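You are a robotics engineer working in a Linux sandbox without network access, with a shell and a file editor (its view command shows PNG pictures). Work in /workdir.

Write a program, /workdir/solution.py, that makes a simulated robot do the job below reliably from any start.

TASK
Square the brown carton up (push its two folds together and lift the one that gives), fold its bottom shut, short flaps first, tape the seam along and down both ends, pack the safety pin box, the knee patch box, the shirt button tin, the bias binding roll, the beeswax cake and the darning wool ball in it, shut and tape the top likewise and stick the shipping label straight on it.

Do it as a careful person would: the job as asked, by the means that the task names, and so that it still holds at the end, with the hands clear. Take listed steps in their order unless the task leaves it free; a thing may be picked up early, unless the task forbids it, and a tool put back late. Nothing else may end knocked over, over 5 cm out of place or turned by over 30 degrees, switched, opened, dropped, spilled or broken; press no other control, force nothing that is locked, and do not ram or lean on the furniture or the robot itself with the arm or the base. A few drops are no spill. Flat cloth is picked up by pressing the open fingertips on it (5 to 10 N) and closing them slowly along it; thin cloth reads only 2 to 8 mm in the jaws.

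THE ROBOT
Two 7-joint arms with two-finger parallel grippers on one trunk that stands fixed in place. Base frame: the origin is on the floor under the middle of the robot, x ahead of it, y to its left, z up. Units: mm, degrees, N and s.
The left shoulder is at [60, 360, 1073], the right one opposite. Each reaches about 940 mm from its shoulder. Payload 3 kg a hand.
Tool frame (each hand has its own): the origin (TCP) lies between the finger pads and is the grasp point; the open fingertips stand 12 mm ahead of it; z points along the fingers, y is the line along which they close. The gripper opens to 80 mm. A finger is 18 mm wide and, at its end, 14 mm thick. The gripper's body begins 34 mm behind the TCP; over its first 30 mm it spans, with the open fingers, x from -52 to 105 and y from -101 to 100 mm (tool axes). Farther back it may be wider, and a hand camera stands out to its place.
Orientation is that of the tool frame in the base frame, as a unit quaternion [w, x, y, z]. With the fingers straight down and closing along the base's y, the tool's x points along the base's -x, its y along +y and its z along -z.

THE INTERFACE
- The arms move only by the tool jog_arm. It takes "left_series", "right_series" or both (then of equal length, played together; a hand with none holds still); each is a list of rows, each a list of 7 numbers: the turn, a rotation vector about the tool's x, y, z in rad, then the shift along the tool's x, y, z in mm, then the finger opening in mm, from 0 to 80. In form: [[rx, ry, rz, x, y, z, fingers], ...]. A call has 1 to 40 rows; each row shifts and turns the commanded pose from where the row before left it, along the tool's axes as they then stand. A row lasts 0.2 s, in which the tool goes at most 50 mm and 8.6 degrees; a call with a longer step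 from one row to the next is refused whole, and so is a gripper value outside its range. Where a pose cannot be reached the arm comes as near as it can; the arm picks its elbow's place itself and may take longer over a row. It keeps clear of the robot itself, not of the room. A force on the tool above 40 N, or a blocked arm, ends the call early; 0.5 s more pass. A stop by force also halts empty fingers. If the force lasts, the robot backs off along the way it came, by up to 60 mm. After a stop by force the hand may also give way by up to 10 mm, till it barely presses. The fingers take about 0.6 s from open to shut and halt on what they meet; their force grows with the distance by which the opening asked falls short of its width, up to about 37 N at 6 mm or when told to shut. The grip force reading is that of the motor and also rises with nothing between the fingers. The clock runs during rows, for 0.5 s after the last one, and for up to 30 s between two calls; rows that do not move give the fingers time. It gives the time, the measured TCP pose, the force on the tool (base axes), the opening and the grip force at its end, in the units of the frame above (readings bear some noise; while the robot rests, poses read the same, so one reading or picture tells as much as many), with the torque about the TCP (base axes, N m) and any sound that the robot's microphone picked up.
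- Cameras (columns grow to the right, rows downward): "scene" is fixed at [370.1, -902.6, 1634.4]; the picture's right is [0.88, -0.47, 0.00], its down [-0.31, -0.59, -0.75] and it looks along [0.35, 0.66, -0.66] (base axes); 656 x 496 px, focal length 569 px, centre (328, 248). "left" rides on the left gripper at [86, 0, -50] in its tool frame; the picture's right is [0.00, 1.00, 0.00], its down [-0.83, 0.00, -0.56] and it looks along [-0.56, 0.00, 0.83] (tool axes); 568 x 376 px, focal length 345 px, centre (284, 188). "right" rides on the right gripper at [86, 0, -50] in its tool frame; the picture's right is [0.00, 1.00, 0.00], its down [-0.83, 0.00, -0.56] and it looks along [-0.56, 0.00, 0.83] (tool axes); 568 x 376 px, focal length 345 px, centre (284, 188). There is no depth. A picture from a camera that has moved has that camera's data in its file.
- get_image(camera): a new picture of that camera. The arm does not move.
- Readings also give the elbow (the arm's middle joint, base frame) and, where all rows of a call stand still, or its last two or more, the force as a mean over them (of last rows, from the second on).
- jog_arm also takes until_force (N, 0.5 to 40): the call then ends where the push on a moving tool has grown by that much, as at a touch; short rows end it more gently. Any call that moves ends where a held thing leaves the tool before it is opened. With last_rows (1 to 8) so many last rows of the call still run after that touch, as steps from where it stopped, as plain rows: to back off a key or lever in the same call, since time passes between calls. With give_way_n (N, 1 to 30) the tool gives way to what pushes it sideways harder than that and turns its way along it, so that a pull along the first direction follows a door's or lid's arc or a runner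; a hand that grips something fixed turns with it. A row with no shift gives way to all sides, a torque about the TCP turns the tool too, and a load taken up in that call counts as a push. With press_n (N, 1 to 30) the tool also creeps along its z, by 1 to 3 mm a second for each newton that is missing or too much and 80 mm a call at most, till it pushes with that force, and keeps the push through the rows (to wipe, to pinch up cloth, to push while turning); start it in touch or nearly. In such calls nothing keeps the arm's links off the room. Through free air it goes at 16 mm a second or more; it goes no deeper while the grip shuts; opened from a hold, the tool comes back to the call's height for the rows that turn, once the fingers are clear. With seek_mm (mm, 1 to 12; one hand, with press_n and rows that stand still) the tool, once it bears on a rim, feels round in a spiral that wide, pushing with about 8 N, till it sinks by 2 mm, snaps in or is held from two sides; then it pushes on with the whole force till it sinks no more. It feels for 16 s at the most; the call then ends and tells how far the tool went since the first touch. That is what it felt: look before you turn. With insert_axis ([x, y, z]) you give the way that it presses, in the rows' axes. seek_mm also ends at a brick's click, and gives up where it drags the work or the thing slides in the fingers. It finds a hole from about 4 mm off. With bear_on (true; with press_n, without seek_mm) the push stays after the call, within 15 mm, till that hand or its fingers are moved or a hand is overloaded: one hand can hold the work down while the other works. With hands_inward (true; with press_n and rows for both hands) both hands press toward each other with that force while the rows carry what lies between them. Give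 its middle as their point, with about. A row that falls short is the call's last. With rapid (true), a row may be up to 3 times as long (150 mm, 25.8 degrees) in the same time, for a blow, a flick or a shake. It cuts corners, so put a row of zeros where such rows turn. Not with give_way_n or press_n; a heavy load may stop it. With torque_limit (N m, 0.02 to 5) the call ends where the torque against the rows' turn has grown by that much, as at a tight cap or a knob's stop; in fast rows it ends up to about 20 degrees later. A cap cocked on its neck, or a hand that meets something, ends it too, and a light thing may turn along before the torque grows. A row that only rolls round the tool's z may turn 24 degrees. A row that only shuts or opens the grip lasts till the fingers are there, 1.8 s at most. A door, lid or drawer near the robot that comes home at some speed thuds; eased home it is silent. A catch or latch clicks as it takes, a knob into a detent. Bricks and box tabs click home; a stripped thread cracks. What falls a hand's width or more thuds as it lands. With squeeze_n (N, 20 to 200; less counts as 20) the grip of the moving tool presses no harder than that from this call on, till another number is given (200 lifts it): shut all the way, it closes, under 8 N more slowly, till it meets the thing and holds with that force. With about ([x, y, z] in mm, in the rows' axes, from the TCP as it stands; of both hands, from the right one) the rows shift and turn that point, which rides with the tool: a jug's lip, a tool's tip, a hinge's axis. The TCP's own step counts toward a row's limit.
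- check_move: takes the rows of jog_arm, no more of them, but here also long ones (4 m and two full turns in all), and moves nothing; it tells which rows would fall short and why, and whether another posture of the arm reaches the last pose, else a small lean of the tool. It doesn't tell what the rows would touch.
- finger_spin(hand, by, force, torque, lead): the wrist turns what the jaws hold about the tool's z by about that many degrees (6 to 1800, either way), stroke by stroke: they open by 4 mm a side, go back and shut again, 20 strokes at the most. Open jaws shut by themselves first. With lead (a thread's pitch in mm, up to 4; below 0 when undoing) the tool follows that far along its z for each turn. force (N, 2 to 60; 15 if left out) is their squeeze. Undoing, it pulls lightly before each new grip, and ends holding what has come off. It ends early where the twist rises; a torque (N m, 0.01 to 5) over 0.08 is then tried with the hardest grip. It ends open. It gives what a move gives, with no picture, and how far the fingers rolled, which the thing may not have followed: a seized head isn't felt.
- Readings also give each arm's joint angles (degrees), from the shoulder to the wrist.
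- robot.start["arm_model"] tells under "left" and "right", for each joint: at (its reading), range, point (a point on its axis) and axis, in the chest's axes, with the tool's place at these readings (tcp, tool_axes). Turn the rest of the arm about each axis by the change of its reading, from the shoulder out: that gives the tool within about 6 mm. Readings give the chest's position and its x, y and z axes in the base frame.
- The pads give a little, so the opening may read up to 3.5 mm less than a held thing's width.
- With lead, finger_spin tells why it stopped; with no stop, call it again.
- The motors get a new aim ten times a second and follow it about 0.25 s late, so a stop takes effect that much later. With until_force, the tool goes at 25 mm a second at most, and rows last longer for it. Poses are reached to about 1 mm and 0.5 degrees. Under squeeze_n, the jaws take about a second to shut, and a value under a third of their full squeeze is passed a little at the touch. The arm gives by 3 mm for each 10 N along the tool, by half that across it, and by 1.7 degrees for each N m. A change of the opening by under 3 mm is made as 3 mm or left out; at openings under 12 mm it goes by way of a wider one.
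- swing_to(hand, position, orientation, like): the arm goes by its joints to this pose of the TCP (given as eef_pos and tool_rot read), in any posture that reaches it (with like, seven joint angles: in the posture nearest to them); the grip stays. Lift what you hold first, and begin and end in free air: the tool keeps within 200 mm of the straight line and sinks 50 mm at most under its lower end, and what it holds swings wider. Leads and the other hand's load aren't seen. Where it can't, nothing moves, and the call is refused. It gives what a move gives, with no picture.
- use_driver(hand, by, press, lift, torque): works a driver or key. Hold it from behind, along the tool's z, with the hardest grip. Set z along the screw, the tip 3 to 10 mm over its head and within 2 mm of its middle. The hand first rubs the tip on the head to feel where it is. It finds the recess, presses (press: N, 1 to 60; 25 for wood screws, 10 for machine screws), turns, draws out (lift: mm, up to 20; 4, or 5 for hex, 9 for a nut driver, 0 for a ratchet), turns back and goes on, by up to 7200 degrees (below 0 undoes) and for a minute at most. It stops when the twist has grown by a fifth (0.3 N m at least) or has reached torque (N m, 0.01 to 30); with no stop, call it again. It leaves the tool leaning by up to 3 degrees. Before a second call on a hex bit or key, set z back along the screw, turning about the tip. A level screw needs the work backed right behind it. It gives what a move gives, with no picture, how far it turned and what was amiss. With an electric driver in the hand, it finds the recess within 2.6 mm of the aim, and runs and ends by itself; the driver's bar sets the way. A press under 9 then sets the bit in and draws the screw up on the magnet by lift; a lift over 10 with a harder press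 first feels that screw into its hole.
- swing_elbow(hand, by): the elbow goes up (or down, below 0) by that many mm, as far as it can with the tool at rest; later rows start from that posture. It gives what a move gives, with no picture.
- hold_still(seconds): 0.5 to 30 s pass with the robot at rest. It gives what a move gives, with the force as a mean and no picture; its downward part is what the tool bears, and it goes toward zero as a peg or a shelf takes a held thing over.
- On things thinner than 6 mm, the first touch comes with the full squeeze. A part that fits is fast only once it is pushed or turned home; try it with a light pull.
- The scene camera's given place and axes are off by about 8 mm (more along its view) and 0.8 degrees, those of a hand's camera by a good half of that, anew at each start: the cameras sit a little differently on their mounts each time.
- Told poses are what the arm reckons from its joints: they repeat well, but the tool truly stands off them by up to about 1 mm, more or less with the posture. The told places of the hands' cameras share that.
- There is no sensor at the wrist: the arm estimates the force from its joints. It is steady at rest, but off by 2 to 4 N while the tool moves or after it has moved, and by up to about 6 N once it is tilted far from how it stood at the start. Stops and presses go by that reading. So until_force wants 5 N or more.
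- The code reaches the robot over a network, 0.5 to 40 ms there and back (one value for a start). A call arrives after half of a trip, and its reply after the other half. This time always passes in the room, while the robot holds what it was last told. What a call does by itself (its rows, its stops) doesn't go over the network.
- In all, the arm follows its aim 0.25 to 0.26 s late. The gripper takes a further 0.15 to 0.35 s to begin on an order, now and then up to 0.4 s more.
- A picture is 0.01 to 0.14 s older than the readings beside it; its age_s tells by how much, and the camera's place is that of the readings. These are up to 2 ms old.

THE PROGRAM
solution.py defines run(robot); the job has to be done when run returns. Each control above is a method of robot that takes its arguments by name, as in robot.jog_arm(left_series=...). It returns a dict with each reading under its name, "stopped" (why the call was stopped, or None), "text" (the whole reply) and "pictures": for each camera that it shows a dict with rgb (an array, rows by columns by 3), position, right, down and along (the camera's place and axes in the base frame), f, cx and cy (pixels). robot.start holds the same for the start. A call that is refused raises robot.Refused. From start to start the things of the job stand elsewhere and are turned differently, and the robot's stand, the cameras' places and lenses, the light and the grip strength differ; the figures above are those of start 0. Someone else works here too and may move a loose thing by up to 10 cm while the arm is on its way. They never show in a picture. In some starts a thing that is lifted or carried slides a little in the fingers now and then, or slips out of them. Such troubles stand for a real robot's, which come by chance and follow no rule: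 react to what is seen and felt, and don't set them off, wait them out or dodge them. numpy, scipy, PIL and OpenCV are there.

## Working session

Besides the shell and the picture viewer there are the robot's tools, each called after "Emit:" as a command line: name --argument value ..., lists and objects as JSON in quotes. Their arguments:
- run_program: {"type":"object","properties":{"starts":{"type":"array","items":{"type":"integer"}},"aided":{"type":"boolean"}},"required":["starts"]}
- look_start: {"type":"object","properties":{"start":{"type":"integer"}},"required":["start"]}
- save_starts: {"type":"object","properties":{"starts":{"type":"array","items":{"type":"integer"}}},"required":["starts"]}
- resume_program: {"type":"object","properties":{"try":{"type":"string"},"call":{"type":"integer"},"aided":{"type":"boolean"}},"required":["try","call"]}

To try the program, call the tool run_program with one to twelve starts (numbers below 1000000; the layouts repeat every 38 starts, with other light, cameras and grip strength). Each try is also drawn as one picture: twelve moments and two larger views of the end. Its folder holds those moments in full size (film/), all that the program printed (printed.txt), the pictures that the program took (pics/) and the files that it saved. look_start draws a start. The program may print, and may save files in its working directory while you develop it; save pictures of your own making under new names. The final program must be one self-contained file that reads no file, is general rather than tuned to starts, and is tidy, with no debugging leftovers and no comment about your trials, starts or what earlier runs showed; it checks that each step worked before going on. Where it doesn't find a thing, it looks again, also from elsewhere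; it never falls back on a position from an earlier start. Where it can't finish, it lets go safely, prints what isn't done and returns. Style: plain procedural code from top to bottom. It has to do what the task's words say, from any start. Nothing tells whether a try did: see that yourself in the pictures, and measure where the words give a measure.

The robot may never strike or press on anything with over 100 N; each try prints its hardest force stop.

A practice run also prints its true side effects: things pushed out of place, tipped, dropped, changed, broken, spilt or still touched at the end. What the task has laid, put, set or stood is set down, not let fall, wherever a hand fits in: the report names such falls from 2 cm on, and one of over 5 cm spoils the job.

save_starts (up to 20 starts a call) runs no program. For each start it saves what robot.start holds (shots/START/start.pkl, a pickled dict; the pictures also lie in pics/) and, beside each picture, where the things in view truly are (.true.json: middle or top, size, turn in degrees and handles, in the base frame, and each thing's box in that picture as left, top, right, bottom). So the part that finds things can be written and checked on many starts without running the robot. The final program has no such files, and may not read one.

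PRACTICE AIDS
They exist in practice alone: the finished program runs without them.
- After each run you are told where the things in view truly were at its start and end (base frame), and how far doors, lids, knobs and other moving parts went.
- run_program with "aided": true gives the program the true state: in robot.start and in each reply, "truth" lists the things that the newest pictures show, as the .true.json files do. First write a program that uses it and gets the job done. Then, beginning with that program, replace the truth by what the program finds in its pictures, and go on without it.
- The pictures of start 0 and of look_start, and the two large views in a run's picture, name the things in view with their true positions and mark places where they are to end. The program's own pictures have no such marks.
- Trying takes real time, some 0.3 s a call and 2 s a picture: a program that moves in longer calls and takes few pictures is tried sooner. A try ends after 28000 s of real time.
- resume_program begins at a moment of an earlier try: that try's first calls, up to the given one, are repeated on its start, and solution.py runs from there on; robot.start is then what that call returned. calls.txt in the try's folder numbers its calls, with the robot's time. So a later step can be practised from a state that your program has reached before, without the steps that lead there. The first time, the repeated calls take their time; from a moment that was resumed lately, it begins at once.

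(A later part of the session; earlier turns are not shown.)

Emit:
run_program --starts '[0,1]' --aided true

```text
start 0: the program ran to its end; ended at 44 s after 21 calls; force stops 0; side effects: none; picture: runs/065_start0/film.png
truly, at the start (base frame, mm): brown carton middle [670.0, -89.0, 882.0], turned -70.0 degrees; safety pin box middle [651.0, 142.0, 896.0], turned 4.0 degrees; brown carton inside top [633.0, -102.0, 958.0], turned -70.0 degrees; knee patch box middle [743.0, 141.0, 898.0], turned -4.0 degrees; shirt button tin middle [835.0, 140.0, 897.0], turned 4.0 degrees; bias binding roll middle [652.0, 234.0, 899.0], turned -4.0 degrees; beeswax cake middle [744.0, 233.0, 896.0], turned 4.0 degrees; darning wool ball middle [836.0, 232.0, 901.0], turned -4.0 degrees; shipping label middle [648.0, -592.0, 955.0], turned -83.0 degrees; order tray middle [743.0, 187.0, 887.0], turned 0.0 degrees; brown carton back bottom flap middle [641.0, -259.0, 891.0], turned to 0.0 degrees (shut 90.0, open 0.0); brown carton right bottom flap middle [657.0, -290.0, 884.0], turned to -0.0 degrees (shut 90.0, open 0.0); brown carton front bottom flap middle [591.0, -117.0, 882.0], turned to 0.0 degrees (shut 90.0, open 0.0); brown carton left bottom flap middle [583.0, -83.0, 888.0], turned to 0.0 degrees (shut 90.0, open 0.0); brown carton back wall middle [720.0, -230.0, 891.0], turned to 178.0 degrees (shut 90.0, open 0.0); brown carton right wall middle [732.0, -264.0, 884.0], turned to 2.0 degrees (shut 90.0, open 0.0)
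truly, at the end (base frame, mm): brown carton middle [670.0, -89.0, 882.0], turned -70.0 degrees; safety pin box middle [651.0, 142.0, 896.0], turned 4.0 degrees; brown carton inside top [633.0, -102.0, 958.0], turned -70.0 degrees; knee patch box middle [743.0, 141.0, 898.0], turned -4.0 degrees; shirt button tin middle [835.0, 140.0, 897.0], turned 4.0 degrees; bias binding roll middle [652.0, 234.0, 899.0], turned -4.0 degrees; beeswax cake middle [744.0, 233.0, 896.0], turned 4.0 degrees; darning wool ball middle [836.0, 232.0, 901.0], turned -4.0 degrees; shipping label middle [648.0, -592.0, 955.0], turned -83.0 degrees; label feeder middle [673.0, -589.0, 917.0], turned -83.0 degrees; brown carton back bottom flap middle [641.0, -259.0, 891.0], turned to 0.0 degrees (shut 90.0, open 0.0); brown carton right bottom flap middle [657.0, -290.0, 884.0], turned to -0.0 degrees (shut 90.0, open 0.0); gummed tape dispenser lever middle [755.0, 672.0, 1066.0], turned to -0.0 degrees (shut 0.0, open 65.0); rubber stamp middle [720.0, 510.0, 919.0], turned -90.0 degrees; teal tape gun middle [708.0, -441.0, 909.0], turned 0.0 degrees
truly, parts that move: brown carton back bottom flap turns from 90 (shut) to 0 (open) degrees: 0 at the start, 0 to 0 on the way, 0 at the end; brown carton right bottom flap turns from 90 (shut) to 0 (open) degrees: -0 at the start, -0 to -0 on the way, -0 at the end; brown carton front bottom flap turns from 90 (shut) to 0 (open) degrees: 0 at the start, 0 to 0 on the way, 0 at the end; brown carton left bottom flap turns from 90 (shut) to 0 (open) degrees: 0 at the start, 0 to 0 on the way, 0 at the end; brown carton back wall turns from 90 (shut) to 0 (open) degrees: 178 at the start, 178 to 178 on the way, 178 at the end; brown carton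 right wall turns from 90 (shut) to 0 (open) degrees: 2 at the start, 2 to 2 on the way, 2 at the end; brown carton left top flap turns from 90 (shut) to 0 (open) degrees: 0 at the start, 0 to 0 on the way, 0 at the end; brown carton left wall turns from 90 (shut) to 0 (open) degrees: 2 at the start, 2 to 2 on the way, 2 at the end

start 1: the program ran to its end; ended at 44 s after 21 calls; force stops 0; side effects: none; picture: runs/065_start1/film.png
truly, at the start (base frame, mm): brown carton middle [646.0, -92.0, 882.0], turned -75.0 degrees; safety pin box middle [740.0, 130.0, 896.0], turned 24.0 degrees; brown carton inside top [608.0, -102.0, 958.0], turned -75.0 degrees; knee patch box middle [826.0, 161.0, 898.0], turned 16.0 degrees; shirt button tin middle [913.0, 192.0, 897.0], turned 24.0 degrees; bias binding roll middle [709.0, 217.0, 899.0], turned 16.0 degrees; beeswax cake middle [796.0, 248.0, 896.0], turned 24.0 degrees; darning wool ball middle [882.0, 278.0, 901.0], turned 16.0 degrees; shipping label middle [610.0, -585.0, 955.0], turned -111.0 degrees; brown carton back bottom flap middle [604.0, -259.0, 891.0], turned to 0.0 degrees (shut 90.0, open 0.0); brown carton right bottom flap middle [617.0, -291.0, 884.0], turned to -0.0 degrees (shut 90.0, open 0.0); brown carton front bottom flap middle [565.0, -114.0, 882.0], turned to 0.0 degrees (shut 90.0, open 0.0); brown carton left bottom flap middle [559.0, -79.0, 888.0], turned to 0.0 degrees (shut 90.0, open 0.0); brown carton back wall middle [685.0, -237.0, 891.0], turned to 178.0 degrees (shut 90.0, open 0.0); brown carton left wall middle [637.0, -58.0, 888.0], turned to 2.0 degrees (shut 90.0, open 0.0); teal tape gun middle [651.0, -435.0, 909.0], turned 2.0 degrees
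truly, at the end (base frame, mm): safety pin box middle [740.0, 130.0, 896.0], turned 24.0 degrees; brown carton inside top [608.0, -102.0, 958.0], turned -75.0 degrees; knee patch box middle [826.0, 161.0, 898.0], turned 16.0 degrees; shirt button tin middle [913.0, 192.0, 897.0], turned 24.0 degrees; bias binding roll middle [709.0, 217.0, 899.0], turned 16.0 degrees; beeswax cake middle [796.0, 248.0, 896.0], turned 24.0 degrees; darning wool ball middle [882.0, 278.0, 901.0], turned 16.0 degrees; shipping label middle [610.0, -585.0, 955.0], turned -111.0 degrees; repair ticket middle [570.0, 510.0, 881.0], turned -90.0 degrees; gummed tape dispenser lever middle [705.0, 672.0, 1066.0], turned to -0.0 degrees (shut 0.0, open 65.0); teal tape gun middle [651.0, -435.0, 909.0], turned 2.0 degrees; label feeder middle [634.0, -595.0, 917.0], turned -111.0 degrees; rubber stamp middle [670.0, 510.0, 919.0], turned -90.0 degrees; brown carton right bottom flap middle [617.0, -291.0, 884.0], turned to -0.0 degrees (shut 90.0, open 0.0); brown carton back bottom flap middle [604.0, -259.0, 891.0], turned to 0.0 degrees (shut 90.0, open 0.0)
truly, parts that move: brown carton back bottom flap turns from 90 (shut) to 0 (open) degrees: 0 at the start, 0 to 0 on the way, 0 at the end; brown carton right bottom flap turns from 90 (shut) to 0 (open) degrees: -0 at the start, -0 to -0 on the way, -0 at the end; brown carton front bottom flap turns from 90 (shut) to 0 (open) degrees: 0 at the start, 0 to 0 on the way, 0 at the end; brown carton left bottom flap turns from 90 (shut) to 0 (open) degrees: 0 at the start, 0 to 0 on the way, 0 at the end; brown carton back wall turns from 90 (shut) to 0 (open) degrees: 178 at the start, 178 to 178 on the way, 178 at the end; brown carton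 left wall turns from 90 (shut) to 0 (open) degrees: 2 at the start, 2 to 2 on the way, 2 at the end; gummed tape dispenser lever turns from 0 (shut) to 65 (open) degrees: -0 at the start, -0 to -0 on the way, -0 at the end; brown carton back top flap turns from 90 (shut) to 0 (open) degrees: 0 at the start, 0 to 0 on the way, 0 at the end
```

```bash
cd /workdir; cat dev/lib0.py dev/lib1.py; for e in e9 e17; do echo "#### $e"; cat dev/$e.py; done
```

```text
import math, json, pickle
import numpy as np
import cv2
from scipy.spatial.transform import Rotation as Rot, Slerp

S = {}
RESUME = None
HANDS = ("left", "right")
CAM_AT = np.array([86.0, 0.0, -50.0])
CAM_AXES = np.array([[0, 1, 0], [-0.8265, 0, -0.5630], [-0.5630, 0, 0.8265]]).T
TABLE = 880.0
X, Y, Z = np.eye(3)

def vec(*a): return np.array(a, float)
def unit(v):
    v = np.asarray(v, float); return v / np.linalg.norm(v)
def rot(axis, deg): return Rot.from_rotvec(unit(axis) * math.radians(deg)).as_matrix()
def quat(R):
    q = Rot.from_matrix(R).as_quat(); return [float(q[3]), float(q[0]), float(q[1]), float(q[2])]
def mat(q): return Rot.from_quat([q[1], q[2], q[3], q[0]]).as_matrix()
def tool(z, x):
    z = unit(z); x = np.asarray(x, float); x = unit(x - z * (x @ z))
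    return np.column_stack([x, np.cross(z, x), z])
DOWN = tool(-Z, -X)

def begin(robot):
    S["robot"] = robot; S["r"] = robot.start
    S["grip"] = {h: 80.0 if robot.start[h + "_finger_gap"] > 75 else 0.0 for h in HANDS}
    S["cmd"] = {h: pose(h) for h in HANDS}
    S["n"] = 0
    if RESUME:
        st = pickle.load(open(f"/workdir/runs/{RESUME[0]}/states.pkl", "rb"))
        S["states"] = {k: v for k, v in st.items() if k <= RESUME[1]}
        S["n"] = RESUME[1]; S["cmd"], S["grip"], S["r"], S["mem"] = pickle.loads(st[max(S["states"])])
def keep():
    r = {k: v for k, v in S["r"].items() if k != "pictures"}
    S.setdefault("states", {})[S["n"]] = pickle.dumps((S["cmd"], S["grip"], r, S.setdefault("mem", {})))
    pickle.dump(S["states"], open("states.pkl", "wb"))
def pose(h):
    r = S["r"]; return np.array(r[h + "_eef_pos"], float), mat(r[h + "_tool_rot"])
def force(h): return np.array(S["r"][h + "_ft_force"], float)
def gap(h): return S["r"][h + "_finger_gap"]
def joints(h): return np.array(S["r"][h + "_joint angles"], float)

def split(R, h):
    z = R[:, 2]; ax = np.cross(-Z, z); n = np.linalg.norm(ax)
    tilt = ax / n * math.atan2(n, -z[2]) if n > 1e-9 else np.zeros(3)
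    x = Rot.from_rotvec(-tilt).apply(R[:, 0]); mid = (50 + 130 * max(0, z[0])) * (1 if h == "right" else -1)
    return np.r_[tilt, (math.degrees(math.atan2(-x[1], -x[0])) - mid + 180) % 360 - 180 + mid]
def join(s): return Rot.from_rotvec(s[:3]).as_matrix() @ rot(Z, s[3]) @ DOWN
def densify(start, grip, way, mm, deg, h="right"):
    out = []; p0, R0 = start
    for w in way:
        p1 = p0 if w[0] is None else np.asarray(w[0], float)
        R1 = R0 if len(w) < 2 or w[1] is None else w[1]
        grip = grip if len(w) < 3 or w[2] is None else w[2]
        rv = Rot.from_matrix(R0.T @ R1).as_rotvec(); ang = math.degrees(np.linalg.norm(rv))
        f = lambda t: R0 @ Rot.from_rotvec(rv * t).as_matrix()
        if ang > 50:
            s0, s1 = split(R0, h), split(R1, h)
            if not out:
                k = (joints(h)[6] + 45) * (1 if h == "left" else -1)
                s0 = split(R0 @ rot(Z, k), h); s0[3] += k
            f = lambda t: join(s0 + (s1 - s0) * t)
            ang = 10 * max(math.degrees(Rot.from_matrix(f(k / 10).T @ f(k / 10 + .1)).magnitude()) for k in range(10))
        n = max(1, math.ceil(np.linalg.norm(p1 - p0) / mm - 1e-6), math.ceil(ang / deg - 1e-6))
        for i in range(1, n + 1):
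            out.append((p0 + (p1 - p0) * i / n, f(i / n), grip))
        p0, R0 = p1, R1
    return out

def to_rows(start, poses):
    rows = []; p0, R0 = start
    for p, R, g in poses:
        rows.append([float(v) for v in (*Rot.from_matrix(R0.T @ R).as_rotvec(), *(R0.T @ (p - p0)), g)])
        p0, R0 = p, R
    return rows

def report(tag=""):
    r = S["r"]
    s = f"[{S['n']}] {tag} t={r['time_s']:.0f}"
    for h in HANDS:
        p, R = pose(h); pc, Rc = S["cmd"][h]
        e = math.degrees(np.linalg.norm(Rot.from_matrix(R.T @ Rc).as_rotvec()))
        s += f" |{h[0]} {p[0]:.0f},{p[1]:.0f},{p[2]:.1f} e={np.linalg.norm(p-pc):.1f}/{e:.1f} F={force(h)[0]:.1f},{force(h)[1]:.1f},{force(h)[2]:.1f} g={gap(h)}"
    for l in r["text"].split("\n"):
        k = l.split(":")[0]
        if not (k.startswith(("left_", "right_", "chest", "time_s", "stops so far")) or "joints allow" in k): s += " <" + l[:170].split("; the commanded pose")[0] + ">"
    log(s)
def log(*a):
    with open("log.txt", "a") as f: print(*a, file=f)

def move(left=None, right=None, mm=40.0, deg=8.0, tag="", **kw):
    ways = {h: w for h, w in (("left", left), ("right", right)) if w}
    paths = {h: densify(S["cmd"][h], S["grip"][h], w, mm, deg, h) for h, w in ways.items()}
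    n = max(len(p) for p in paths.values())
    for h in paths: paths[h] += [paths[h][-1]] * (n - len(paths[h]))
    for i in range(0, n, 40):
        args = {h + "_series": to_rows(S["cmd"][h], paths[h][i:i + 40]) for h in paths}
        S["r"] = S["robot"].jog_arm(**args, **kw); S["n"] += 1
        for h in paths:
            p, R, g = paths[h][min(i + 39, n - 1)]
            S["cmd"][h] = (p, R); S["grip"][h] = g
        report(tag)
        if S["r"]["stopped"]:
            for h in HANDS: S["cmd"][h] = pose(h)
            break
        if "out of reach" in S["r"]["text"]:
            for h in paths: S["cmd"][h] = pose(h)
            break
    keep()
    if S.get("strict", True) and (("until_force" not in kw and S["r"]["stopped"]) or "out of reach" in S["r"]["text"]):
        carton("abort"); picture("scene"); raise SystemExit
    return S["r"]

def swing(h, p, R, like=None):
    kw = {} if like is None else {"like": [float(v) for v in like]}
    S["r"] = S["robot"].swing_to(hand=h, position=[float(v) for v in p], orientation=quat(R), **kw); S["n"] += 1
    S["cmd"][h] = (np.asarray(p, float), R); report("swing"); keep()
    return S["r"]

def picture(cam):
    r = S["robot"].get_image(camera=cam); S["n"] += 1
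    S["lastpic"] = r
    return r["pictures"][cam]

def truth(r=None):
    r = r or S["r"]
    t = r.get("truth")
    if t is None: return {}
    if isinstance(t, dict): t = t.get("things", t)
    return {x["name"]: x for x in t}

def view_pose(eye, target, down_hint):
    a = unit(np.asarray(target, float) - eye); d = np.asarray(down_hint, float); d = unit(d - a * (d @ a))
    C = np.column_stack([np.cross(d, a), d, a])
    R = C @ CAM_AXES.T
    U, _, V = np.linalg.svd(R); R = U @ V
    return np.asarray(eye, float) - R @ CAM_AT, R

def lean(d, t, cam=-1):
    """Tool that points down and t degrees toward d; camera on d's side (cam=1) or the other."""
    z = -Z * math.cos(math.radians(t)) + unit(d) * math.sin(math.radians(t))
    return tool(z, cam * (unit(d) * math.cos(math.radians(t)) + Z * math.sin(math.radians(t))))
def at(point, R, local):
    """Pose that puts the tool's local point there."""
    return np.asarray(point, float) - R @ np.asarray(local, float), R
def carton(tag="", r=None):
    T = truth(r); c = T.get("brown carton")
    s = f"   carton {tag}: " + (f"{c['centre']} yaw {c['yaw']} tilt {c['tilt']} " if c else "")
    for n, t in sorted(T.items()):
        if "now" in t and "carton" in n: s += "".join(w[0] for w in n.split()[2:]).upper() + ("k" if "back" in n else "") + f"={t['now']:.0f} "
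    log(s)
def wait(s):
    S["r"] = S["robot"].hold_still(seconds=s); S["n"] += 1; report("wait"); keep()

def sind(a): return math.sin(math.radians(a))
def cosd(a): return math.cos(math.radians(a))
def on_flap(hinge, inward, r, phi, R, local=(0, 0, 12), extra=0.0):
    m = -inward * cosd(phi) + Z * sind(phi)
    p = hinge + (inward * sind(phi) + Z * cosd(phi)) * r + m * (3.5 + extra + 9 * abs(R[:, 0] @ m))
    return at(p, R, local)
def look_truth(tag=""):
    picture("scene"); carton(tag, S["lastpic"])
def run(robot):
    try: go(robot)
    except SystemExit: pass
def check(tag="", **ways):
    paths = {h: densify(S["cmd"][h], S["grip"][h], w, 1000, 170) for h, w in ways.items()}
    n = max(len(p) for p in paths.values())
    for h in paths: paths[h] += [paths[h][-1]] * (n - len(paths[h]))
    r = S["robot"].check_move(**{h + "_series": to_rows(S["cmd"][h], paths[h]) for h in paths}); S["n"] += 1
    log("   check", tag, r["text"][:400].replace("\n", " | "))
    return r
def elbows(): log("   elbows", S["r"]["left_elbow"], S["r"]["right_elbow"], S["r"]["left_joint angles"], S["r"]["right_joint angles"])
def gun(tag="", r=None):
    T = truth(r)
    log("   gun", tag, [(n, {k: v for k, v in t.items() if k not in ("name", "box", "size", "foot_top_z", "handles")}) for n, t in T.items() if "tape gun" in n])
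def shot(tag):
    picture("scene"); carton(tag, S["lastpic"]); gun("", S["lastpic"])
import sys; sys.path.insert(0, "/workdir/dev")
import kin
def swivel(h, q):
    t, T, P, A = kin.fk(h, q); s = vec(60, 360 if h == "left" else -360, 1073); w = P[5]; d = unit(w - s)
    up = unit(Z - d * d[2]); inn = np.cross(up, d) * (1 if h == "right" else -1); el = P[3] - s
    return math.degrees(math.atan2(el @ inn, el @ up))
def posture(h, p, R, q, psi):
    q = np.array(q, float)
    for i in range(200):
        t, T, P, A = kin.fk(h, q); s0 = swivel(h, q)
        e = np.r_[(p - t) / 300, kin.rotvec(R @ T.T), math.radians(psi - s0)]
        if np.linalg.norm(e) < 1e-3: break
        J = np.vstack([np.cross(A, t - P).T / 300, A.T, [(swivel(h, q + d * .1) - s0) / .1 for d in np.eye(7)]])
        dq = np.linalg.solve(J.T @ J + 1e-3 * np.eye(7), J.T @ e); q += np.degrees(dq) * min(1, .15 / np.abs(dq).max())
    return q
def set_elbow(h, psi, step=30):
    p, R = S["cmd"][h]; q = joints(h); s0 = swivel(h, q); n = max(1, math.ceil(abs(psi - s0) / step))
    for k in range(1, n + 1):
        q = posture(h, p, R, q, s0 + (psi - s0) * k / n); swing(h, p, R, q)
        log("   wanted", q.round(0), "got", joints(h), round(swivel(h, joints(h))))
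#### e9
def run(robot):
    begin(robot)
    c = vec(655, 56, TABLE); u = rot(Z, -54) @ X; w = np.cross(Z, u)
    tip = vec(-9, 0, 12); g = 40
    RL, RR = lean(u, 8), lean(-u, -6)
    L = lambda s, z, R=RL: (*at(c + u * s + Z * z, R, tip), g)
    Rr = lambda s, z, R=RR: (*at(c + u * s + Z * z, R, tip), g)
    move(left=[L(-125, 40)], right=[Rr(275, 40)])
    picture("scene"); picture("left"); picture("right")
    move(left=[L(-120, 2.8)], right=[Rr(270, .5)], mm=20)
    move(left=[L(-107.5, 2.8)], right=[Rr(257.5, .5)], mm=3)
    move(right=[Rr(257.5, 10.5)], mm=3)
    move(left=[L(-101, 2.8)], right=[Rr(250, 10.5)], mm=2); carton()
    def arc(a, d, t=6, dz=0): return (*at(c + u * (111 + 150 * math.cos(math.radians(a)) - d) + Z * (5.5 + 150 * math.sin(math.radians(a)) + dz), lean(-u, -t), vec(-9, 0, 0.5)), g)
    move(left=[L(-108, 2.8)], right=[arc(10, 6), arc(15, 3)], mm=4)
    move(left=[L(-110, 2.8)], right=[arc(20, 1), arc(25, 0), arc(30, 0)], mm=8); carton()
    move(left=[L(-111, 9, lean(u, 28))], right=[arc(35, 0), arc(40, 0), arc(45, 0)], mm=8); carton()
    move(right=[arc(a, 0) for a in range(50, 91, 5)], mm=8); carton()
    move(right=[arc(a, 0, 6, -2) for a in range(85, 59, -5)], mm=8); carton()
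    move(right=[arc(a, 0, 6, -2) for a in range(55, 39, -5)], mm=8); carton()
    move(right=[arc(40, -10, 6, -2), arc(40, -30, 6, -2)], mm=4); carton()
    move(left=[L(-130, 30, lean(u, 28)), L(-200, 250, lean(u, 10))], right=[arc(40, -40, 0, 100)]); carton()
    T = truth(); c = np.array(T["brown carton"]["centre"]); c[2] = TABLE; a = math.radians(T["brown carton left wall"]["now"])
    P = c + u * 75 * math.cos(a) + Z * (5.2 + 150 * math.sin(a)) - w * 109
    def G(t): return tool(w * math.cos(math.radians(t)) - Z * math.sin(math.radians(t)), u)
    move(right=[(P - w * 50 + Z * 120, G(70), 60), (P - w * 45 + Z * 20, G(32), 60)])
    move(right=[(P + Z * 3, G(32), 60)], mm=10); carton()
    picture("scene")
    move(right=[(None, None, 0)], squeeze_n=25); carton()
    end = c + u * 75 * math.cos(a) + Z * 232 + w * 30
    move(right=[(P + Z * 60 + w * 10, G(45)), (P + Z * 130 + w * 50, G(70)), (end + Z * 20, G(95))], mm=15, deg=4); carton()
    picture("scene")
    move(right=[(end - Z * 1, G(95))], mm=5); carton()
    picture("scene")
    move(right=[(None, None, 30)]); carton()
    move(right=[(end + Z * 100, G(90))]); carton()
    picture("scene"); picture("right")
#### e17
RESUME = ("014_start8", 33)
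def run(robot):
    try: go(robot)
    except SystemExit: pass
def go(robot):
    begin(robot)
    C = vec(638, 22, 1043.5); e = Y; l = X
    B = lambda a, b, h: C + e * a + l * b + Z * h
    def W(th, o, h, t=0, g=80):
        a = rot(Z, th) @ -e; out = np.cross(a, Z)
        return (*at(B(-110, -75, h) + a * 75 + out * o, lean(-out, t), vec(0, 0, 12)), g)
    move(right=[W(32, 45, 110), W(32, 45, 55)])
    move(right=[W(th, 12, 55) for th in range(36, 91, 6)], mm=8); carton("square")
    move(right=[W(90, 0, 55), W(90, -12, 52, 20), W(90, -15, 50, 58)], mm=5); carton()
    move(right=[W(90, -17, 30, 58, 60), W(90, -17, 9, 58, 60)], mm=5); carton("near flap")
    move(left=[(None, None, 30), (None, None, 30), (None, None, 30), (B(48, -77, 130),)]); carton()
    RL = lean(-l, 5)
    far = lambda r, phi: (*on_flap(B(110, 42, 0), -e, r, phi, RL, vec(0, 0, 12) + RL.T @ e * 40), 80)
    move(left=[(far(60, -10)[0] + Z * 60, RL, 80), far(60, -10)])
    for a in (0, 30, 60):
        move(left=[far(60 + phi / 10, phi) for phi in range(a, a + 31, 10)], mm=6); carton("far flap")
    look_truth()
    move(right=[W(90, -10, 20, 58, 60), W(90, 40, 40, 58, 60)], mm=10); carton("right off")
    RR = lean(l, 50)
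    side = lambda r, phi: (*on_flap(B(0, -75.25, 4), l, r, phi, RR), 40)
    move(right=[(B(-190, -90, 70), lean(e + l, 45)), (B(-130, -130, 70), RR, 40), side(62, -15)])
    for a in (0, 30, 60):
        move(right=[side(62 - max(0, phi - 30) / 2.5, phi) for phi in range(a, a + 31, 10)], mm=6); carton("right long")
    move(right=[(S["cmd"]["right"][0] - Z * 3,)]); look_truth()
    move(left=[(S["cmd"]["left"][0] + Z * 100,)], mm=15); carton("left out")
    RL = lean(-l, 10)
    side = lambda r, phi: (*on_flap(B(0, 75.25, 4), -l, r, phi, RL), 40)
    move(left=[(B(0, 105, 110), RL, 40), side(62, -15)])
    for a in (0, 30, 60):
        move(left=[side(62 - max(0, phi - 30) / 2.5, phi) for phi in range(a, a + 31, 10)], mm=6); carton("left long")
    look_truth()
    move(left=[(B(0, 60, 80), RL)], right=[(B(0, -60, 80), RR)], mm=8); look_truth("free")
    move(right=[(B(-300, -100, 150), DOWN, 80)])
    RL = tool(-Z, e)
    move(left=[(B(75, 0, 110), RL, 80), (B(75, 0, 55), RL, 80)])
    move(left=[(B(75, 0, 35), RL, 70), (B(75, 0, 19.5), RL, 40)], mm=3); look_truth("held")
    picture("left")
```

```bash
cd /workdir; ls runs/014_start8 runs/041_start8; for r in 014 041; do echo "#### $r"; sed -n '/^def run/,$p' runs/${r}_start8/solution.py; done; for e in e28 e34; do echo "#### $e"; cat dev/$e.py; done
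```

```text
runs/014_start8:
calls.txt
film
film.png
log.txt
pics
printed.txt
solution.py
states.pkl

runs/041_start8:
calls.txt
film
film.png
log.txt
pics
printed.txt
solution.py
states.pkl
#### 014
def run(robot):
    begin(robot)
    S["cmd"]["right"] = pose("right")
    c = vec(596, 25, 0); u = rot(Z, -54) @ X
    move(right=[(vec(600, -250, 1200), DOWN, 0)])
    RL = tool(-Z, -u); P = c - u * 50
    move(left=[(vec(540, 170, 1190), RL, 40), (P + Z * 1160, RL, 40), (P + Z * 1110, RL, 40)])
    move(left=[(None, None, 0)]); carton("pinched")
    c = vec(560, 20, 0); u = -Y; n = X
    RL = tool(-Z, -u); P = c - u * 50
    move(left=[(None, None, 0), (pose("left")[0] + Z * 3, None), (P + Z * 1113, RL), (P + Z * 1110, RL)], mm=10, deg=4)
    picture("scene"); carton("moved", S["lastpic"])
    def W(th, d, o, z, tilt=0):
        a = rot(Z, th) @ u; out = np.cross(a, Z)
        R = lean(a, -tilt) if False else tool(-Z * math.cos(math.radians(tilt)) - a * math.sin(math.radians(tilt)), -a)
        return (*at(c + u * 110 + n * 2 + a * d + out * o + Z * z, R, vec(0, 0, 12)), 0)
    move(right=[W(32, 115, 45, 1150), W(32, 115, 45, 1085)])
    for th in (45, 60, 75, 90):
        move(right=[W(th - 8, 115, 17, 1085), W(th, 115, 17, 1085)], mm=8); carton(th)
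    picture("scene")
    for o, d, z, t in ((5, 110, 1085, 0), (-10, 100, 1083, 5), (-25, 85, 1075, 10), (-40, 75, 1062, 15), (-50, 75, 1047, 15)):
        move(right=[W(90, d, o, z, t)], mm=5); carton(o)
    picture("scene"); picture("left")
    move(right=[W(90, 75, -50, 1070, 15)], mm=5); carton("up")
    move(right=[W(90, 75, -50, 1170, 15)], mm=15); carton("up")
    picture("scene"); picture("right")
#### 041
def run(robot):
    try: go(robot)
    except SystemExit: pass
def check(tag="", **ways):
    paths = {h: densify(S["cmd"][h], S["grip"][h], w, 1000, 170) for h, w in ways.items()}
    n = max(len(p) for p in paths.values())
    for h in paths: paths[h] += [paths[h][-1]] * (n - len(paths[h]))
    r = S["robot"].check_move(**{h + "_series": to_rows(S["cmd"][h], paths[h]) for h in paths}); S["n"] += 1
    log("   check", tag, r["text"][:400].replace("\n", " | "))
    return r
def elbows(): log("   elbows", S["r"]["left_elbow"], S["r"]["right_elbow"], S["r"]["left_joint angles"], S["r"]["right_joint angles"])
def gun(tag="", r=None):
    T = truth(r)
    log("   gun", tag, [(n, {k: v for k, v in t.items() if k not in ("name", "box", "size", "foot_top_z", "handles")}) for n, t in T.items() if "tape gun" in n])
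def shot(tag):
    picture("scene"); carton(tag, S["lastpic"]); gun("", S["lastpic"])
RESUME = ("040_start8", 139)
e = rot(Z, 4) @ Y; l = rot(Z, 4) @ X
def go(robot):
    begin(robot)
    def see(): picture("scene"); carton("", S["lastpic"])
    P = vec(606, 19, 1035.5) - l * 17.5
    G = lambda t: tool(l * cosd(t) - Z * sind(t), -e)
    move(left=[(vec(650, 330, 1200), lean(-Y, 20, 1), 80)], right=[(vec(620, -200, 1220), G(70), 40), (P - l * 70 + Z * 100, G(30), 40), (P - l * 60, G(0), 40)]); elbows()
    move(right=[(P, G(0), 40)], mm=12)
    move(right=[(None, None, 0)]); see()
    C = vec(640, 22, 0); Q = C + l * 77 + Z * 1030.5
    move(right=[(P + Z * 40 + l * 20, G(10)), (P + Z * 70 + l * 70, G(45)), (Q + Z * 30, G(93))], mm=15, deg=4); see()
    move(right=[(Q - Z * 2, G(90))], mm=5); see(); elbows()
    def out(phi, r=58, t=None, extra=-3.5):
        t = max(0, phi - 100) * 0.8 if t is None else t
        return (*on_flap(C + e * 110 + Z * 971.5, e, r, phi, lean(-e, t, -1), extra=extra), 40)
    move(left=[(out(-15)[0] + Z * 80, lean(-e, 0), 40), out(-15)])
    last = 0
    for top in (45, 90, 120, 150):
        move(left=[out(phi) for phi in range(last, top + 1, 15)], mm=6, deg=4); carton(top)
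        move(left=[out(phi) for phi in range(top, top // 5 - 1, -15)], mm=6, deg=4); wait(2); see(); last = 15 * (top // 60)
#### e28
RESUME = ("036_start8", 128)
C = vec(633, 22, 0); e = rot(Z, 3.5) @ Y; l = rot(Z, 3.5) @ X
def go(robot):
    begin(robot)
    def H(side, roll, d, x, h, g=30, t=0):
        base = rot(e, roll) @ tool(-side * e, -Z)
        base = rot(l, side * t) @ base
        return (*at(C + l * x + Z * h + side * e * (113.5 + d), base, vec(0, 0, 12)), g)
    def both(L, **k):
        move(left=[H(1, *w) for w in L], right=[H(-1, *w) for w in L], **k)
    def see():
        picture("scene"); log("      ", truth(S["lastpic"]).get("brown carton inside"), truth(S["lastpic"]).get("brown carton", {}).get("centre")); carton("", S["lastpic"])
    both([(0, 40, -48, 1100, 30, 40), (60, 40, -48, 1100, 30, 20), (125, 40, -48, 1100, 30, 0), (125, 20, -48, 1016)]); elbows(); see()
    both([(125, -7, -48, 1016)], mm=3)
    both([(125, -7, -48, 1066)], mm=10); see()
    both([(r, -7, -48 + (r - 125) * 1.3, 1066) for r in range(135, 216, 10)], deg=5); elbows(); see()
    both([(215, -7, 69, 1007)], mm=8); see()
    both([(215, 20, 69, 1007)], mm=5)
    both([(215, 40, 69, 1120)]); see()
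#### e34
RESUME = ("041_start8", 148)
e = rot(Z, 4) @ Y; l = rot(Z, 4) @ X
def go(robot):
    begin(robot)
    def see(): picture("scene"); carton("", S["lastpic"])
    up = lambda w, d: (w[0] + Z * d, *w[1:])
    C = vec(640, 23, 0)
    move(right=[(None, None, 30)] * 3 + [(S["cmd"]["right"][0] + Z * 50,)])
    def splay(d, half, z, top):
        def out(side, phi, r=58):
            t = np.interp(phi, (0, 60, 120), (20, 20, 0))
            return (*on_flap(C + side * d * half + Z * z, side * d, r, phi, lean(-side * d, t, -1), extra=-3.5), 40)
        move(right=[up(out(-1, -10), 45)]); move(left=[up(out(1, -10), 100), up(out(1, -10), 45)]); elbows()
        move(left=[out(1, -10)], right=[out(-1, -10)], mm=15)
        way = list(range(0, top + 1, 10)); way += list(range(top - 10, top // 2 - 11, -10))
        move(left=[out(1, phi) for phi in way], right=[out(-1, phi) for phi in way], mm=8, deg=4)
        move(left=[(out(1, way[-1])[0] * (1, 1, 0) + Z * 1090,)], right=[(out(-1, way[-1])[0] * (1, 1, 0) + Z * 1090,), (vec(400, -480, 1200), DOWN)]); see()
    splay(e, 110, 971.5, 100)
    n = rot(Z, 60) @ X
    def hold(th, dz=0, t=15, g=0):
        d = rot(Z, th) @ X; s = np.cross(Z, d)
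        return C + d * 77 + Z * (1033 + dz), lean(-s, t, -1), g
    move(left=[hold(4, 50, g=40), hold(4, g=40)]); elbows()
    move(left=[(None, None, 0)])
    move(left=[hold(4, 8, g=0)] + [hold(th, 8) for th in range(12, 61, 8)] + [hold(60, -1)], mm=10, deg=4); elbows()
    move(left=[(None, None, 30)] * 3 + [hold(60, 60, g=30), (vec(700, 250, 1150),)])
    splay(n, 75.25, 975.5, 150)
    items = {"safety pin box": (681, 374, -27, 44, 22), "knee patch box": (760, 327, -35, 48, 26), "shirt button tin": (839, 280, -10, 50, 24),
             "bias binding roll": (728, 453, 8, 50, 28), "beeswax cake": (807, 406, -27, 42, 22), "darning wool ball": (886, 359, 0, 52, 32)}
    top = {1: 883.5, -1: 883.5}
    for name, side in (("knee patch box", 1), ("shirt button tin", -1), ("safety pin box", 1), ("beeswax cake", -1), ("bias binding roll", 1), ("darning wool ball", -1)):
        x, y, yaw, w, H = items[name]; R = lean(rot(Z, yaw) @ X, 23, 1); h = min(H - 3, 22)
        P = vec(x, y, 885 + h)
        move(left=[(P + Z * 190, R, w + 20), (P, R)], tag=name)
        move(left=[(None, None, 0)], squeeze_n=20)
        R2 = lean(side * n, 23, 1); Q = C + side * n * 35 + Z * (top[side] + h)
        move(left=[(P + Z * 190, R), (vec(Q[0], Q[1], 1080), R2), (Q + Z * 20,)])
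        move(left=[(Q - Z * 1,)], mm=5, until_force=6)
        move(left=[(None, None, w + 10)] * 3 + [(vec(Q[0], Q[1], 1080),)], mm=20)
        top[side] += H
    picture("left"); log("   ", [(k, v["centre"], v.get("tilt")) for k, v in truth(S["lastpic"]).items() if k in items or k == "brown carton"])
    see()
```

```bash
cd /workdir; for e in e37 e38 e39 e40 e45 e46 e47; do echo "#### $e"; cat dev/$e.py; done
```

```text
#### e37
RESUME = ("047_start8", 200)
def go(robot):
    begin(robot)
    def see(): picture("scene"); carton("", S["lastpic"])
    up = lambda w, d: (w[0] + Z * d, *w[1:])
    C = vec(641, 23, 0)
    def under(hinge, inward, phi, t, r=60, g=40):
        R = lean(inward, t, -1)
        if phi >= -t: return (*on_flap(hinge, inward, r, phi, R), g)
        tip = hinge + (inward * sind(phi) + Z * cosd(phi)) * 75 + (Z * sind(phi) - inward * cosd(phi)) * 3.5
        return (*at(tip, R, (-9, 0, r - 63)), g)
    n = rot(Z, 60) @ X
    U = lambda side, phi: under(C + side * n * 75.25 + Z * 975.5, -side * n, phi, 35)
    out = lambda side, w, d: (w[0] + side * n * d, *w[1:])
    move(left=[up(out(1, U(1, -80), 25), 100)], right=[up(out(-1, U(-1, -80), 25), 100)]); elbows()
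    move(left=[out(1, U(1, -80), 25)], right=[out(-1, U(-1, -80), 25)], mm=20)
    move(left=[U(1, -80)], right=[U(-1, -80)], mm=8); see()
    way = list(range(-70, 21, 10))
    move(left=[U(1, p) for p in way], right=[U(-1, p) for p in way], mm=8); see()
    way = list(range(10, -31, -10))
    move(left=[U(1, p) for p in way] + [up(U(1, -30), 60)], right=[U(-1, p) for p in way] + [up(U(-1, -30), 60), (vec(450, -400, 1150), DOWN)], mm=15); see()
    def hold(th, dz=0, t=15, g=0):
        d = rot(Z, th) @ X; s = np.cross(Z, d)
        return C + d * 83 + Z * (1033 + dz), rot(s, 6) @ lean(-s, t, -1), g
    move(left=[hold(60, 60, g=60), hold(60, g=60)]); elbows()
    move(left=[(None, None, 0)], squeeze_n=200)
    move(left=[hold(th, 1) for th in range(56, -1, -8)] + [hold(0, 0)], mm=10, deg=4); elbows()
    e, l = Y, X
    B = lambda a, b, h: C + e * a + l * b + Z * (971.5 + h)
    N = lambda phi: under(B(-110, 0, 0), e, phi, 35, 55, 60)
    W = lambda o, h, t: (*at(B(-110 - o, 0, h), lean(e, t), vec(0, 0, 12)), 60)
    move(right=[up((N(-55)[0] - e * 20, *N(-55)[1:]), 80), (N(-55)[0] - e * 20,), N(-55)]); elbows()
    move(right=[N(p) for p in range(-45, 6, 10)] + [W(-15, 48, 47)], mm=6); carton()
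    move(right=[W(-19, 30, 47), W(-22, 9, 47)], mm=5); carton("near flap")
    move(left=[(None, None, 30)] * 3 + [up(S["cmd"]["left"], 70)]); carton()
    RL = lean(-l, 5)
    def far(phi):
        r = 60 + max(0, phi) / 10
        if phi >= 0: return (*on_flap(B(110, 42, 0), -e, r, phi, RL, vec(0, 0, 12) + RL.T @ e * 40), 80)
        return (*at(B(113.5 - 75 * sind(phi), 42, 75 * cosd(phi)), RL, vec(0, 0, -3) + RL.T @ e * 40), 80)
    start = (far(-55)[0] + e * 8, RL, 80)
    move(left=[(start[0] * (1, 1, 0) + Z * 1090, RL, 80), start]); elbows()
    for a in (-50, -20, 10, 40, 70):
        move(left=[far(phi) for phi in range(a, a + 21, 10)], mm=6); carton("far flap")
    see()
    move(right=[W(-10, 20, 47), W(40, 40, 47)], mm=10); carton("right off")
    def edge(end, side, phi, back=0, g=30):
        hinge = B(0, side * 75.25, 4); T = rot(np.cross(Z, -side * l), phi)
        R = lean(-end * e, 70)
        p = e * end * (97 + back) + Z * 56 + l * side * 1.75
        return hinge + T @ p, T @ R, g
    move(right=[edge(-1, -1, -8, 45, 50), edge(-1, -1, -8, 0, 50)], mm=15); carton(); elbows()
    move(right=[(None, None, 0)]); carton("pinched")
    for a in (-10, 10, 30):
        move(right=[edge(-1, -1, phi, g=0) for phi in range(a + 5, a + (31 if a == 30 else 21), 5)], mm=8, deg=5); carton("right long")
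    see(); elbows()
    move(left=[(S["cmd"]["left"][0] + Z * 90,)], mm=15); carton("left out")
    move(left=[(B(130, 30, 130), lean(-e, 20), 50), edge(1, 1, -8, 70, 50), edge(1, 1, -8, 45, 50)]); see()
    move(left=[edge(1, 1, -8, 0, 50)], mm=15); elbows()
    move(left=[(None, None, 0)]); carton("pinched")
    for a in (-10, 10, 30):
        move(left=[edge(1, 1, phi, g=0) for phi in range(a + 5, a + (31 if a == 30 else 21), 5)], mm=8, deg=5); carton("left long")
    see(); elbows()
    move(left=[edge(1, 1, phi, g=0) for phi in (50, 40, 30)], mm=8, deg=5); carton()
    move(left=[(None, None, 20)] * 3 + [edge(1, 1, 30, 50, 20)], mm=10); carton("free")
    RL = tool(-Z, e)
    move(left=[(B(170, 20, 110), lean(-e, 30), 80), (B(75, 10, 110), RL, 80), (B(75, 10, 70), RL, 80)]); carton()
    move(left=[(B(75, 0, 45), RL, 80), (B(75, 0, 38), RL, 75)], mm=4); see()
    move(right=[(None, None, 14)] * 3 + [edge(-1, -1, 60, 50, 14), (B(-300, -50, 150), lean(e, 20), 80)], mm=15); carton("right off")
    move(left=[(B(75, 0, 30), RL, 65), (B(75, 0, 17), RL, 40)], mm=3); see()
    picture("left")
#### e38
RESUME = ("050_start8", 228)
C = vec(642, 23, 971.5); e, l = Y, X
def go(robot):
    begin(robot)
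    def see(): picture("scene"); carton("", S["lastpic"])
    up = lambda w, d: (w[0] + Z * d, *w[1:])
    B = lambda a, b, h: C + e * a + l * b + Z * h
    def edge(end, side, phi, back=0, g=30):
        hinge = B(0, side * 75.25, 4); T = rot(np.cross(Z, -side * l), phi)
        R = lean(-end * e, 70)
        p = e * end * (97 + back) + Z * 56 + l * side * 1.75
        return hinge + T @ p, T @ R, g
    RL = lean(-e, 20)
    def far(phi, g=80):
        if phi >= 0: return (*on_flap(B(10, 75.25, 4), -l, 60, phi, RL, vec(0, 0, 12) + RL.T @ l * g / 2), g)
        return (*at(B(10, 78.75 - 75 * sind(phi), 4 + 75 * cosd(phi)), RL, vec(0, 0, -3) + RL.T @ l * g / 2), g)
    P = lambda a, h, R=RL, g=44: (*at(B(a, 0, h), R, (0, 0, 12)), g)
    move(left=[(S["cmd"]["left"][0] + Z * 100,)], mm=15); carton("left out")
    move(left=[up(far(-20), 40), far(-20)]); elbows()
    for a in (-10, 20):
        move(left=[far(phi) for phi in range(a, a + 21, 10)], mm=6); carton("far long")
    move(left=[far(50), far(58), P(10, 42)], mm=6); see()
    move(right=[(None, None, 14)] * 3 + [edge(-1, -1, 60, 50, 14), (B(-300, -50, 150), lean(e, 20), 80)], mm=15); carton("right off")
    move(left=[P(10, 18)], mm=5); carton()
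    move(left=[P(75, 18)], mm=8); carton()
    move(left=[P(75, 14, tool(-Z, e), 40), P(75, 5, tool(-Z, e), 40)], mm=3, deg=4); see()
    picture("left")
#### e39
RESUME = ("051_start8", 232)
C = vec(640.5, 24.5, 971.5); e, l = Y, X
def go(robot):
    begin(robot)
    def see(): picture("scene"); carton("", S["lastpic"])
    up = lambda w, d: (w[0] + Z * d, *w[1:])
    B = lambda a, b, h: C + e * a + l * b + Z * h
    def edge(end, side, phi, back=0, g=30):
        hinge = B(0, side * 75.25, 4); T = rot(np.cross(Z, -side * l), phi)
        R = lean(-end * e, 70)
        p = e * end * (97 + back) + Z * 56 + l * side * 1.75
        return hinge + T @ p, T @ R, g
    RL = lean(-e, 20); RV = lean(-e, 3)
    def far(phi, a=10, g=80, R=RL):
        return (*on_flap(B(a, 75.25, 4), -l, 60, phi, R, vec(0, 0, 12) + R.T @ l * g / 2), g)
    P = lambda a, h, R=RV, g=44: (*at(B(a, 0, h), R, (0, 0, 12)), g)
    move(left=[far(50), far(58), far(58, 75, R=RV)], mm=8); carton()
    move(left=[P(75, 39)], mm=6); carton()
    move(right=[(None, None, 14)] * 3 + [edge(-1, -1, 60, 50, 14), (B(-300, -50, 150), lean(e, 20), 80)], mm=15); carton("right off")
    move(left=[P(75, 14, g=40), P(75, 2, g=40)], mm=4); see()
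    def G(a, h, beta): return at(B(a, 0, h + 7.5), tool(l, e * cosd(beta) + Z * sind(beta)), vec(-200.5, -31.5, 13))
    c = vec(732, -340, 0); gx = rot(Z, 7) @ X; gy = np.cross(Z, gx)
    R = tool(-Z, -gx); Q = c - gx * 60 - gy * 18
    move(right=[(Q + Z * 1050, R, 60), (Q + Z * 1000, R, 60)]); picture("right"); elbows()
    move(right=[(Q + Z * 922, R, 60)], mm=15)
    move(right=[(None, None, 0)])
    move(right=[(Q + Z * 1150, R)], mm=25)
    move(right=[G(-260, 60, 110), G(-150, -50, 85)], mm=25, deg=6); shot("ready"); elbows()
    move(right=[G(-126.5, -50, 85)], mm=5); carton()
    move(right=[G(-120, -50, 85)], mm=3); shot("pressed")
    move(right=[G(-120, -30, 85)], mm=5); carton()
    move(right=[G(-120, -3, 85)], mm=5); carton("edge")
    move(right=[G(-113.5 + 3 - 10 * cosd(t), 10 * sind(t), 85) for t in (30, 60, 90)] + [G(-80, 10, 80)], mm=5); shot("top")
    move(left=[(S["cmd"]["left"][0] + Z * 40,)], mm=10); carton("left off")
    move(left=[(vec(600, 450, 1200),), (vec(620, 560, 1150), lean(-Y, 40, 1))]); carton("left away"); elbows()
    move(right=[G(-70, 10, 75), G(0, 9, 60)], mm=10); carton()
    move(right=[G(100, 9, 40)], mm=10); shot("end"); elbows()
#### e40
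RESUME = ("052_start8", 236)
C = vec(640, 25, 971.5); e = rot(Z, .7) @ Y; l = rot(Z, .7) @ X
def go(robot):
    begin(robot)
    B = lambda a, b, h: C + e * a + l * b + Z * h
    def G(a, h, beta): return at(B(a, 0, h + 7.5), tool(l, e * cosd(beta) + Z * sind(beta)), vec(-185.5, -31.5, 14.5))
    c = vec(732, -340, 0); gx = rot(Z, 7) @ X; gy = np.cross(Z, gx)
    R = tool(-Z, -gx); Q = c - gx * 45 - gy * 18 + Z * 923.5
    move(right=[(Q + Z * 130, R, 60), (Q + Z * 80, R, 50)])
    move(right=[(Q, R, 50)], mm=15)
    move(right=[(None, None, 0)], squeeze_n=200); log(S["r"]["right_finger_force"]); picture("right")
    move(right=[(Q + Z * 100, R)], mm=25); shot("lifted"); picture("right")
    R1 = rot(gx, 45) @ R
    move(right=[(Q + Z * 200, R1), G(-480, 180, 0)], deg=8); shot("upright"); picture("right"); elbows()
    move(right=[G(-300, 80, 60)], deg=8)
    move(right=[G(-200, 0, 85), G(-150, -50, 85)], mm=25, deg=6); shot("ready"); elbows(); picture("right")
    move(right=[G(-126.5, -50, 85)], mm=5); carton()
    move(right=[G(-120, -50, 85)], mm=3); shot("pressed")
    move(right=[G(-120, -30, 85)], mm=5); carton()
    move(right=[G(-120, -3, 85)], mm=5); carton("edge")
    move(right=[G(-113.5 + 3 - 10 * cosd(t), 10 * sind(t), 85) for t in (30, 60, 90)] + [G(-80, 10, 80)], mm=5); shot("top")
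    move(left=[(S["cmd"]["left"][0] + Z * 40,)], mm=10); carton("left off")
    move(left=[(vec(600, 450, 1200),), (vec(620, 560, 1150), lean(-Y, 40, 1))]); carton("left away"); elbows()
    move(right=[G(-70, 10, 75), G(0, 9, 60)], mm=10); carton()
    move(right=[G(100, 9, 40)], mm=10); shot("end"); elbows()
#### e45
RESUME = ("055_start8", 262)
C = vec(639, 25, 971.5); e = rot(Z, .9) @ Y; l = rot(Z, .9) @ X
def go(robot):
    begin(robot)
    B = lambda a, b, h: C + e * a + l * b + Z * (h + 3.5)
    def G(a, h, beta): return at(B(a, 0, h), tool(l, e * cosd(beta) + Z * sind(beta)), vec(-185.5, -31.5, 14.5))
    move(right=[G(100, 25, 30)], deg=4); elbows(); log(swivel("right", joints("right")), swivel("left", joints("left")))
    set_elbow("right", 80, 20)
    move(right=[G(108, 11, 10)], deg=4); elbows()
    R = lean(l, 20, -1); R1 = lean(X, 25, -1)
    move(left=[(vec(580, 500, 1250), R1, 20)]); set_elbow("left", 15)
    move(left=[(vec(600, 300, 1250), R1), (vec(620, 60, 1220), R1), at(B(-80, 0, 120), R, (0, 0, 12)), at(B(-80, 0, 25), R, (0, 0, 12))]); elbows(); log(swivel("right", joints("right")), swivel("left", joints("left")))
    picture("scene")
    move(left=[at(B(-80, 0, -8), R, (-9, 0, 12))], mm=4, until_force=9); carton("anchored")
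    move(right=[G(113.5 - 1 + 13 * sind(t), -1 + 12 * cosd(t), 20) for t in (0, 30, 60, 90)], mm=4); carton()
    for a in (124, 122, 120): move(right=[G(a, -3, 20)])
    move(right=[G(a, -52, 20)], mm=4); shot("down"); elbows()
    for beta in (36, 42, 48, 54):
        move(right=[G(a, -52, beta)], deg=2)
        if "snap" in S["r"]["text"]: break
    picture("scene")
    move(right=[G(140, -52, 40), G(145, 0, 20)], mm=8); carton()
    move(left=[at(B(-80, 0, 120), R, (0, 0, 12)), (vec(620, 60, 1220), R1), (vec(600, 300, 1250), R1), (vec(580, 500, 1250), R1)])
    move(right=[G(140, 50, 20), G(0, 70, 45), G(-230, 60, 85)]); elbows()
    move(left=[(vec(690, 450, 1150), DOWN), view_pose(vec(700, 330, 1020), vec(640, 140, 950), Z)]); picture("left")
    set_elbow("right", -20); elbows()
    c = vec(732, -340, 0); gx = rot(Z, 7) @ X; gy = np.cross(Z, gx)
    Rg = tool(-Z, -gx); Q = c - gx * 45 - gy * 18 + Z * 923.5
    move(right=[(Q + Z * 260, Rg)], deg=6); elbows()
    move(right=[(Q + Z * 20, Rg)], mm=25)
    move(right=[(Q, Rg)], mm=5); shot("down")
    move(right=[(None, None, 50)] * 3 + [(Q + Z * 130, Rg)]); shot("laid")
    L = vec(669, -505, 955)
    move(right=[view_pose(L + vec(-120, 0, 200), L, -X)]); picture("right"); elbows()
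    move(right=[view_pose(L + vec(-170, 120, 90), L - X * 30, Z)]); picture("right"); elbows()
    log(truth(S["lastpic"]).get("label feeder"), truth(S["lastpic"]).get("shipping label"))
#### e46
RESUME = ("062_start8", 302)
C = vec(640.5, 18, 975); e = rot(Z, 1) @ Y; l = rot(Z, 1) @ X
def go(robot):
    begin(robot)
    def lab(tag):
        picture("scene"); log("   label", tag, [(n, t["centre"], t["yaw"], t.get("tilt"), t["size"]) for n, t in truth(S["lastpic"]).items() if "label" in n])
    d = rot(Z, 1) @ X; s = np.cross(Z, d); E = vec(669, -505, 955) - d * 57
    T = lambda t, d=d: tool(d * cosd(t) - Z * sind(t), np.cross(d, Z))
    move(left=[(vec(620, 330, 1150), DOWN)], right=[(E - d * 60 + Z * 90, T(40), 36)]); elbows()
    move(right=[(E - d * 25 + Z * 4, T(35))], mm=20); lab("near")
    move(right=[(E + d * 7, T(35))], mm=6); lab("in"); picture("right")
    move(right=[(None, None, 0)], squeeze_n=200); lab("pinched"); picture("right")
    move(right=[(E + d * 7 + Z * 15, T(35))], mm=4); lab("15"); picture("right")
    move(right=[(E - d * 10 + Z * 45, T(20))], mm=6); lab("45"); picture("right")
    move(right=[(E - d * 20 + Z * 130, T(20))], mm=15); lab("130"); picture("right")
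#### e47
RESUME = ("063_start8", 318)
C = vec(640.5, 18, 975); e = rot(Z, 1) @ Y; l = rot(Z, 1) @ X
def go(robot):
    begin(robot)
    def lab(tag):
        picture("scene"); log("   label", tag, [(n, t["centre"], t["yaw"], t.get("tilt")) for n, t in truth(S["lastpic"]).items() if "shipping" in n or n == "brown carton"])
    T = lambda t, d=e: tool(d * cosd(t) - Z * sind(t), np.cross(d, Z))
    B = lambda a, h, b=0: C + e * a + Z * h + l * b
    move(right=[(vec(620, -300, 1130), T(35, rot(Z, 45) @ X)), (B(-20, 120), T(35))]); elbows(); lab("over"); picture("right")
    move(right=[(B(-15, 85), T(35))], mm=8); lab("85"); picture("right")
    move(right=[(B(-30, 55), T(42))], mm=5); lab("55"); picture("right")
    move(right=[(B(-42, 25), T(50))], mm=5); lab("25"); picture("right")
    RL = lean(-e, 25, -1)
    P = lambda a, h, g=40: (*at(B(a, h), RL, (-9, 0, 12)), g)
    move(left=[P(48, 60), P(48, 8)]); move(left=[P(48, -2)], mm=3); lab("pressed")
    move(right=[(None, None, 16)] * 3); lab("open"); picture("right")
    move(right=[(B(-75, 25), T(50))], mm=4); lab("out"); picture("right")
    move(right=[(B(-130, 60), T(50))], mm=10); lab("away"); picture("right")
    move(left=[P(48, 40)], mm=8); lab("free"); picture("right"); picture("left")
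```

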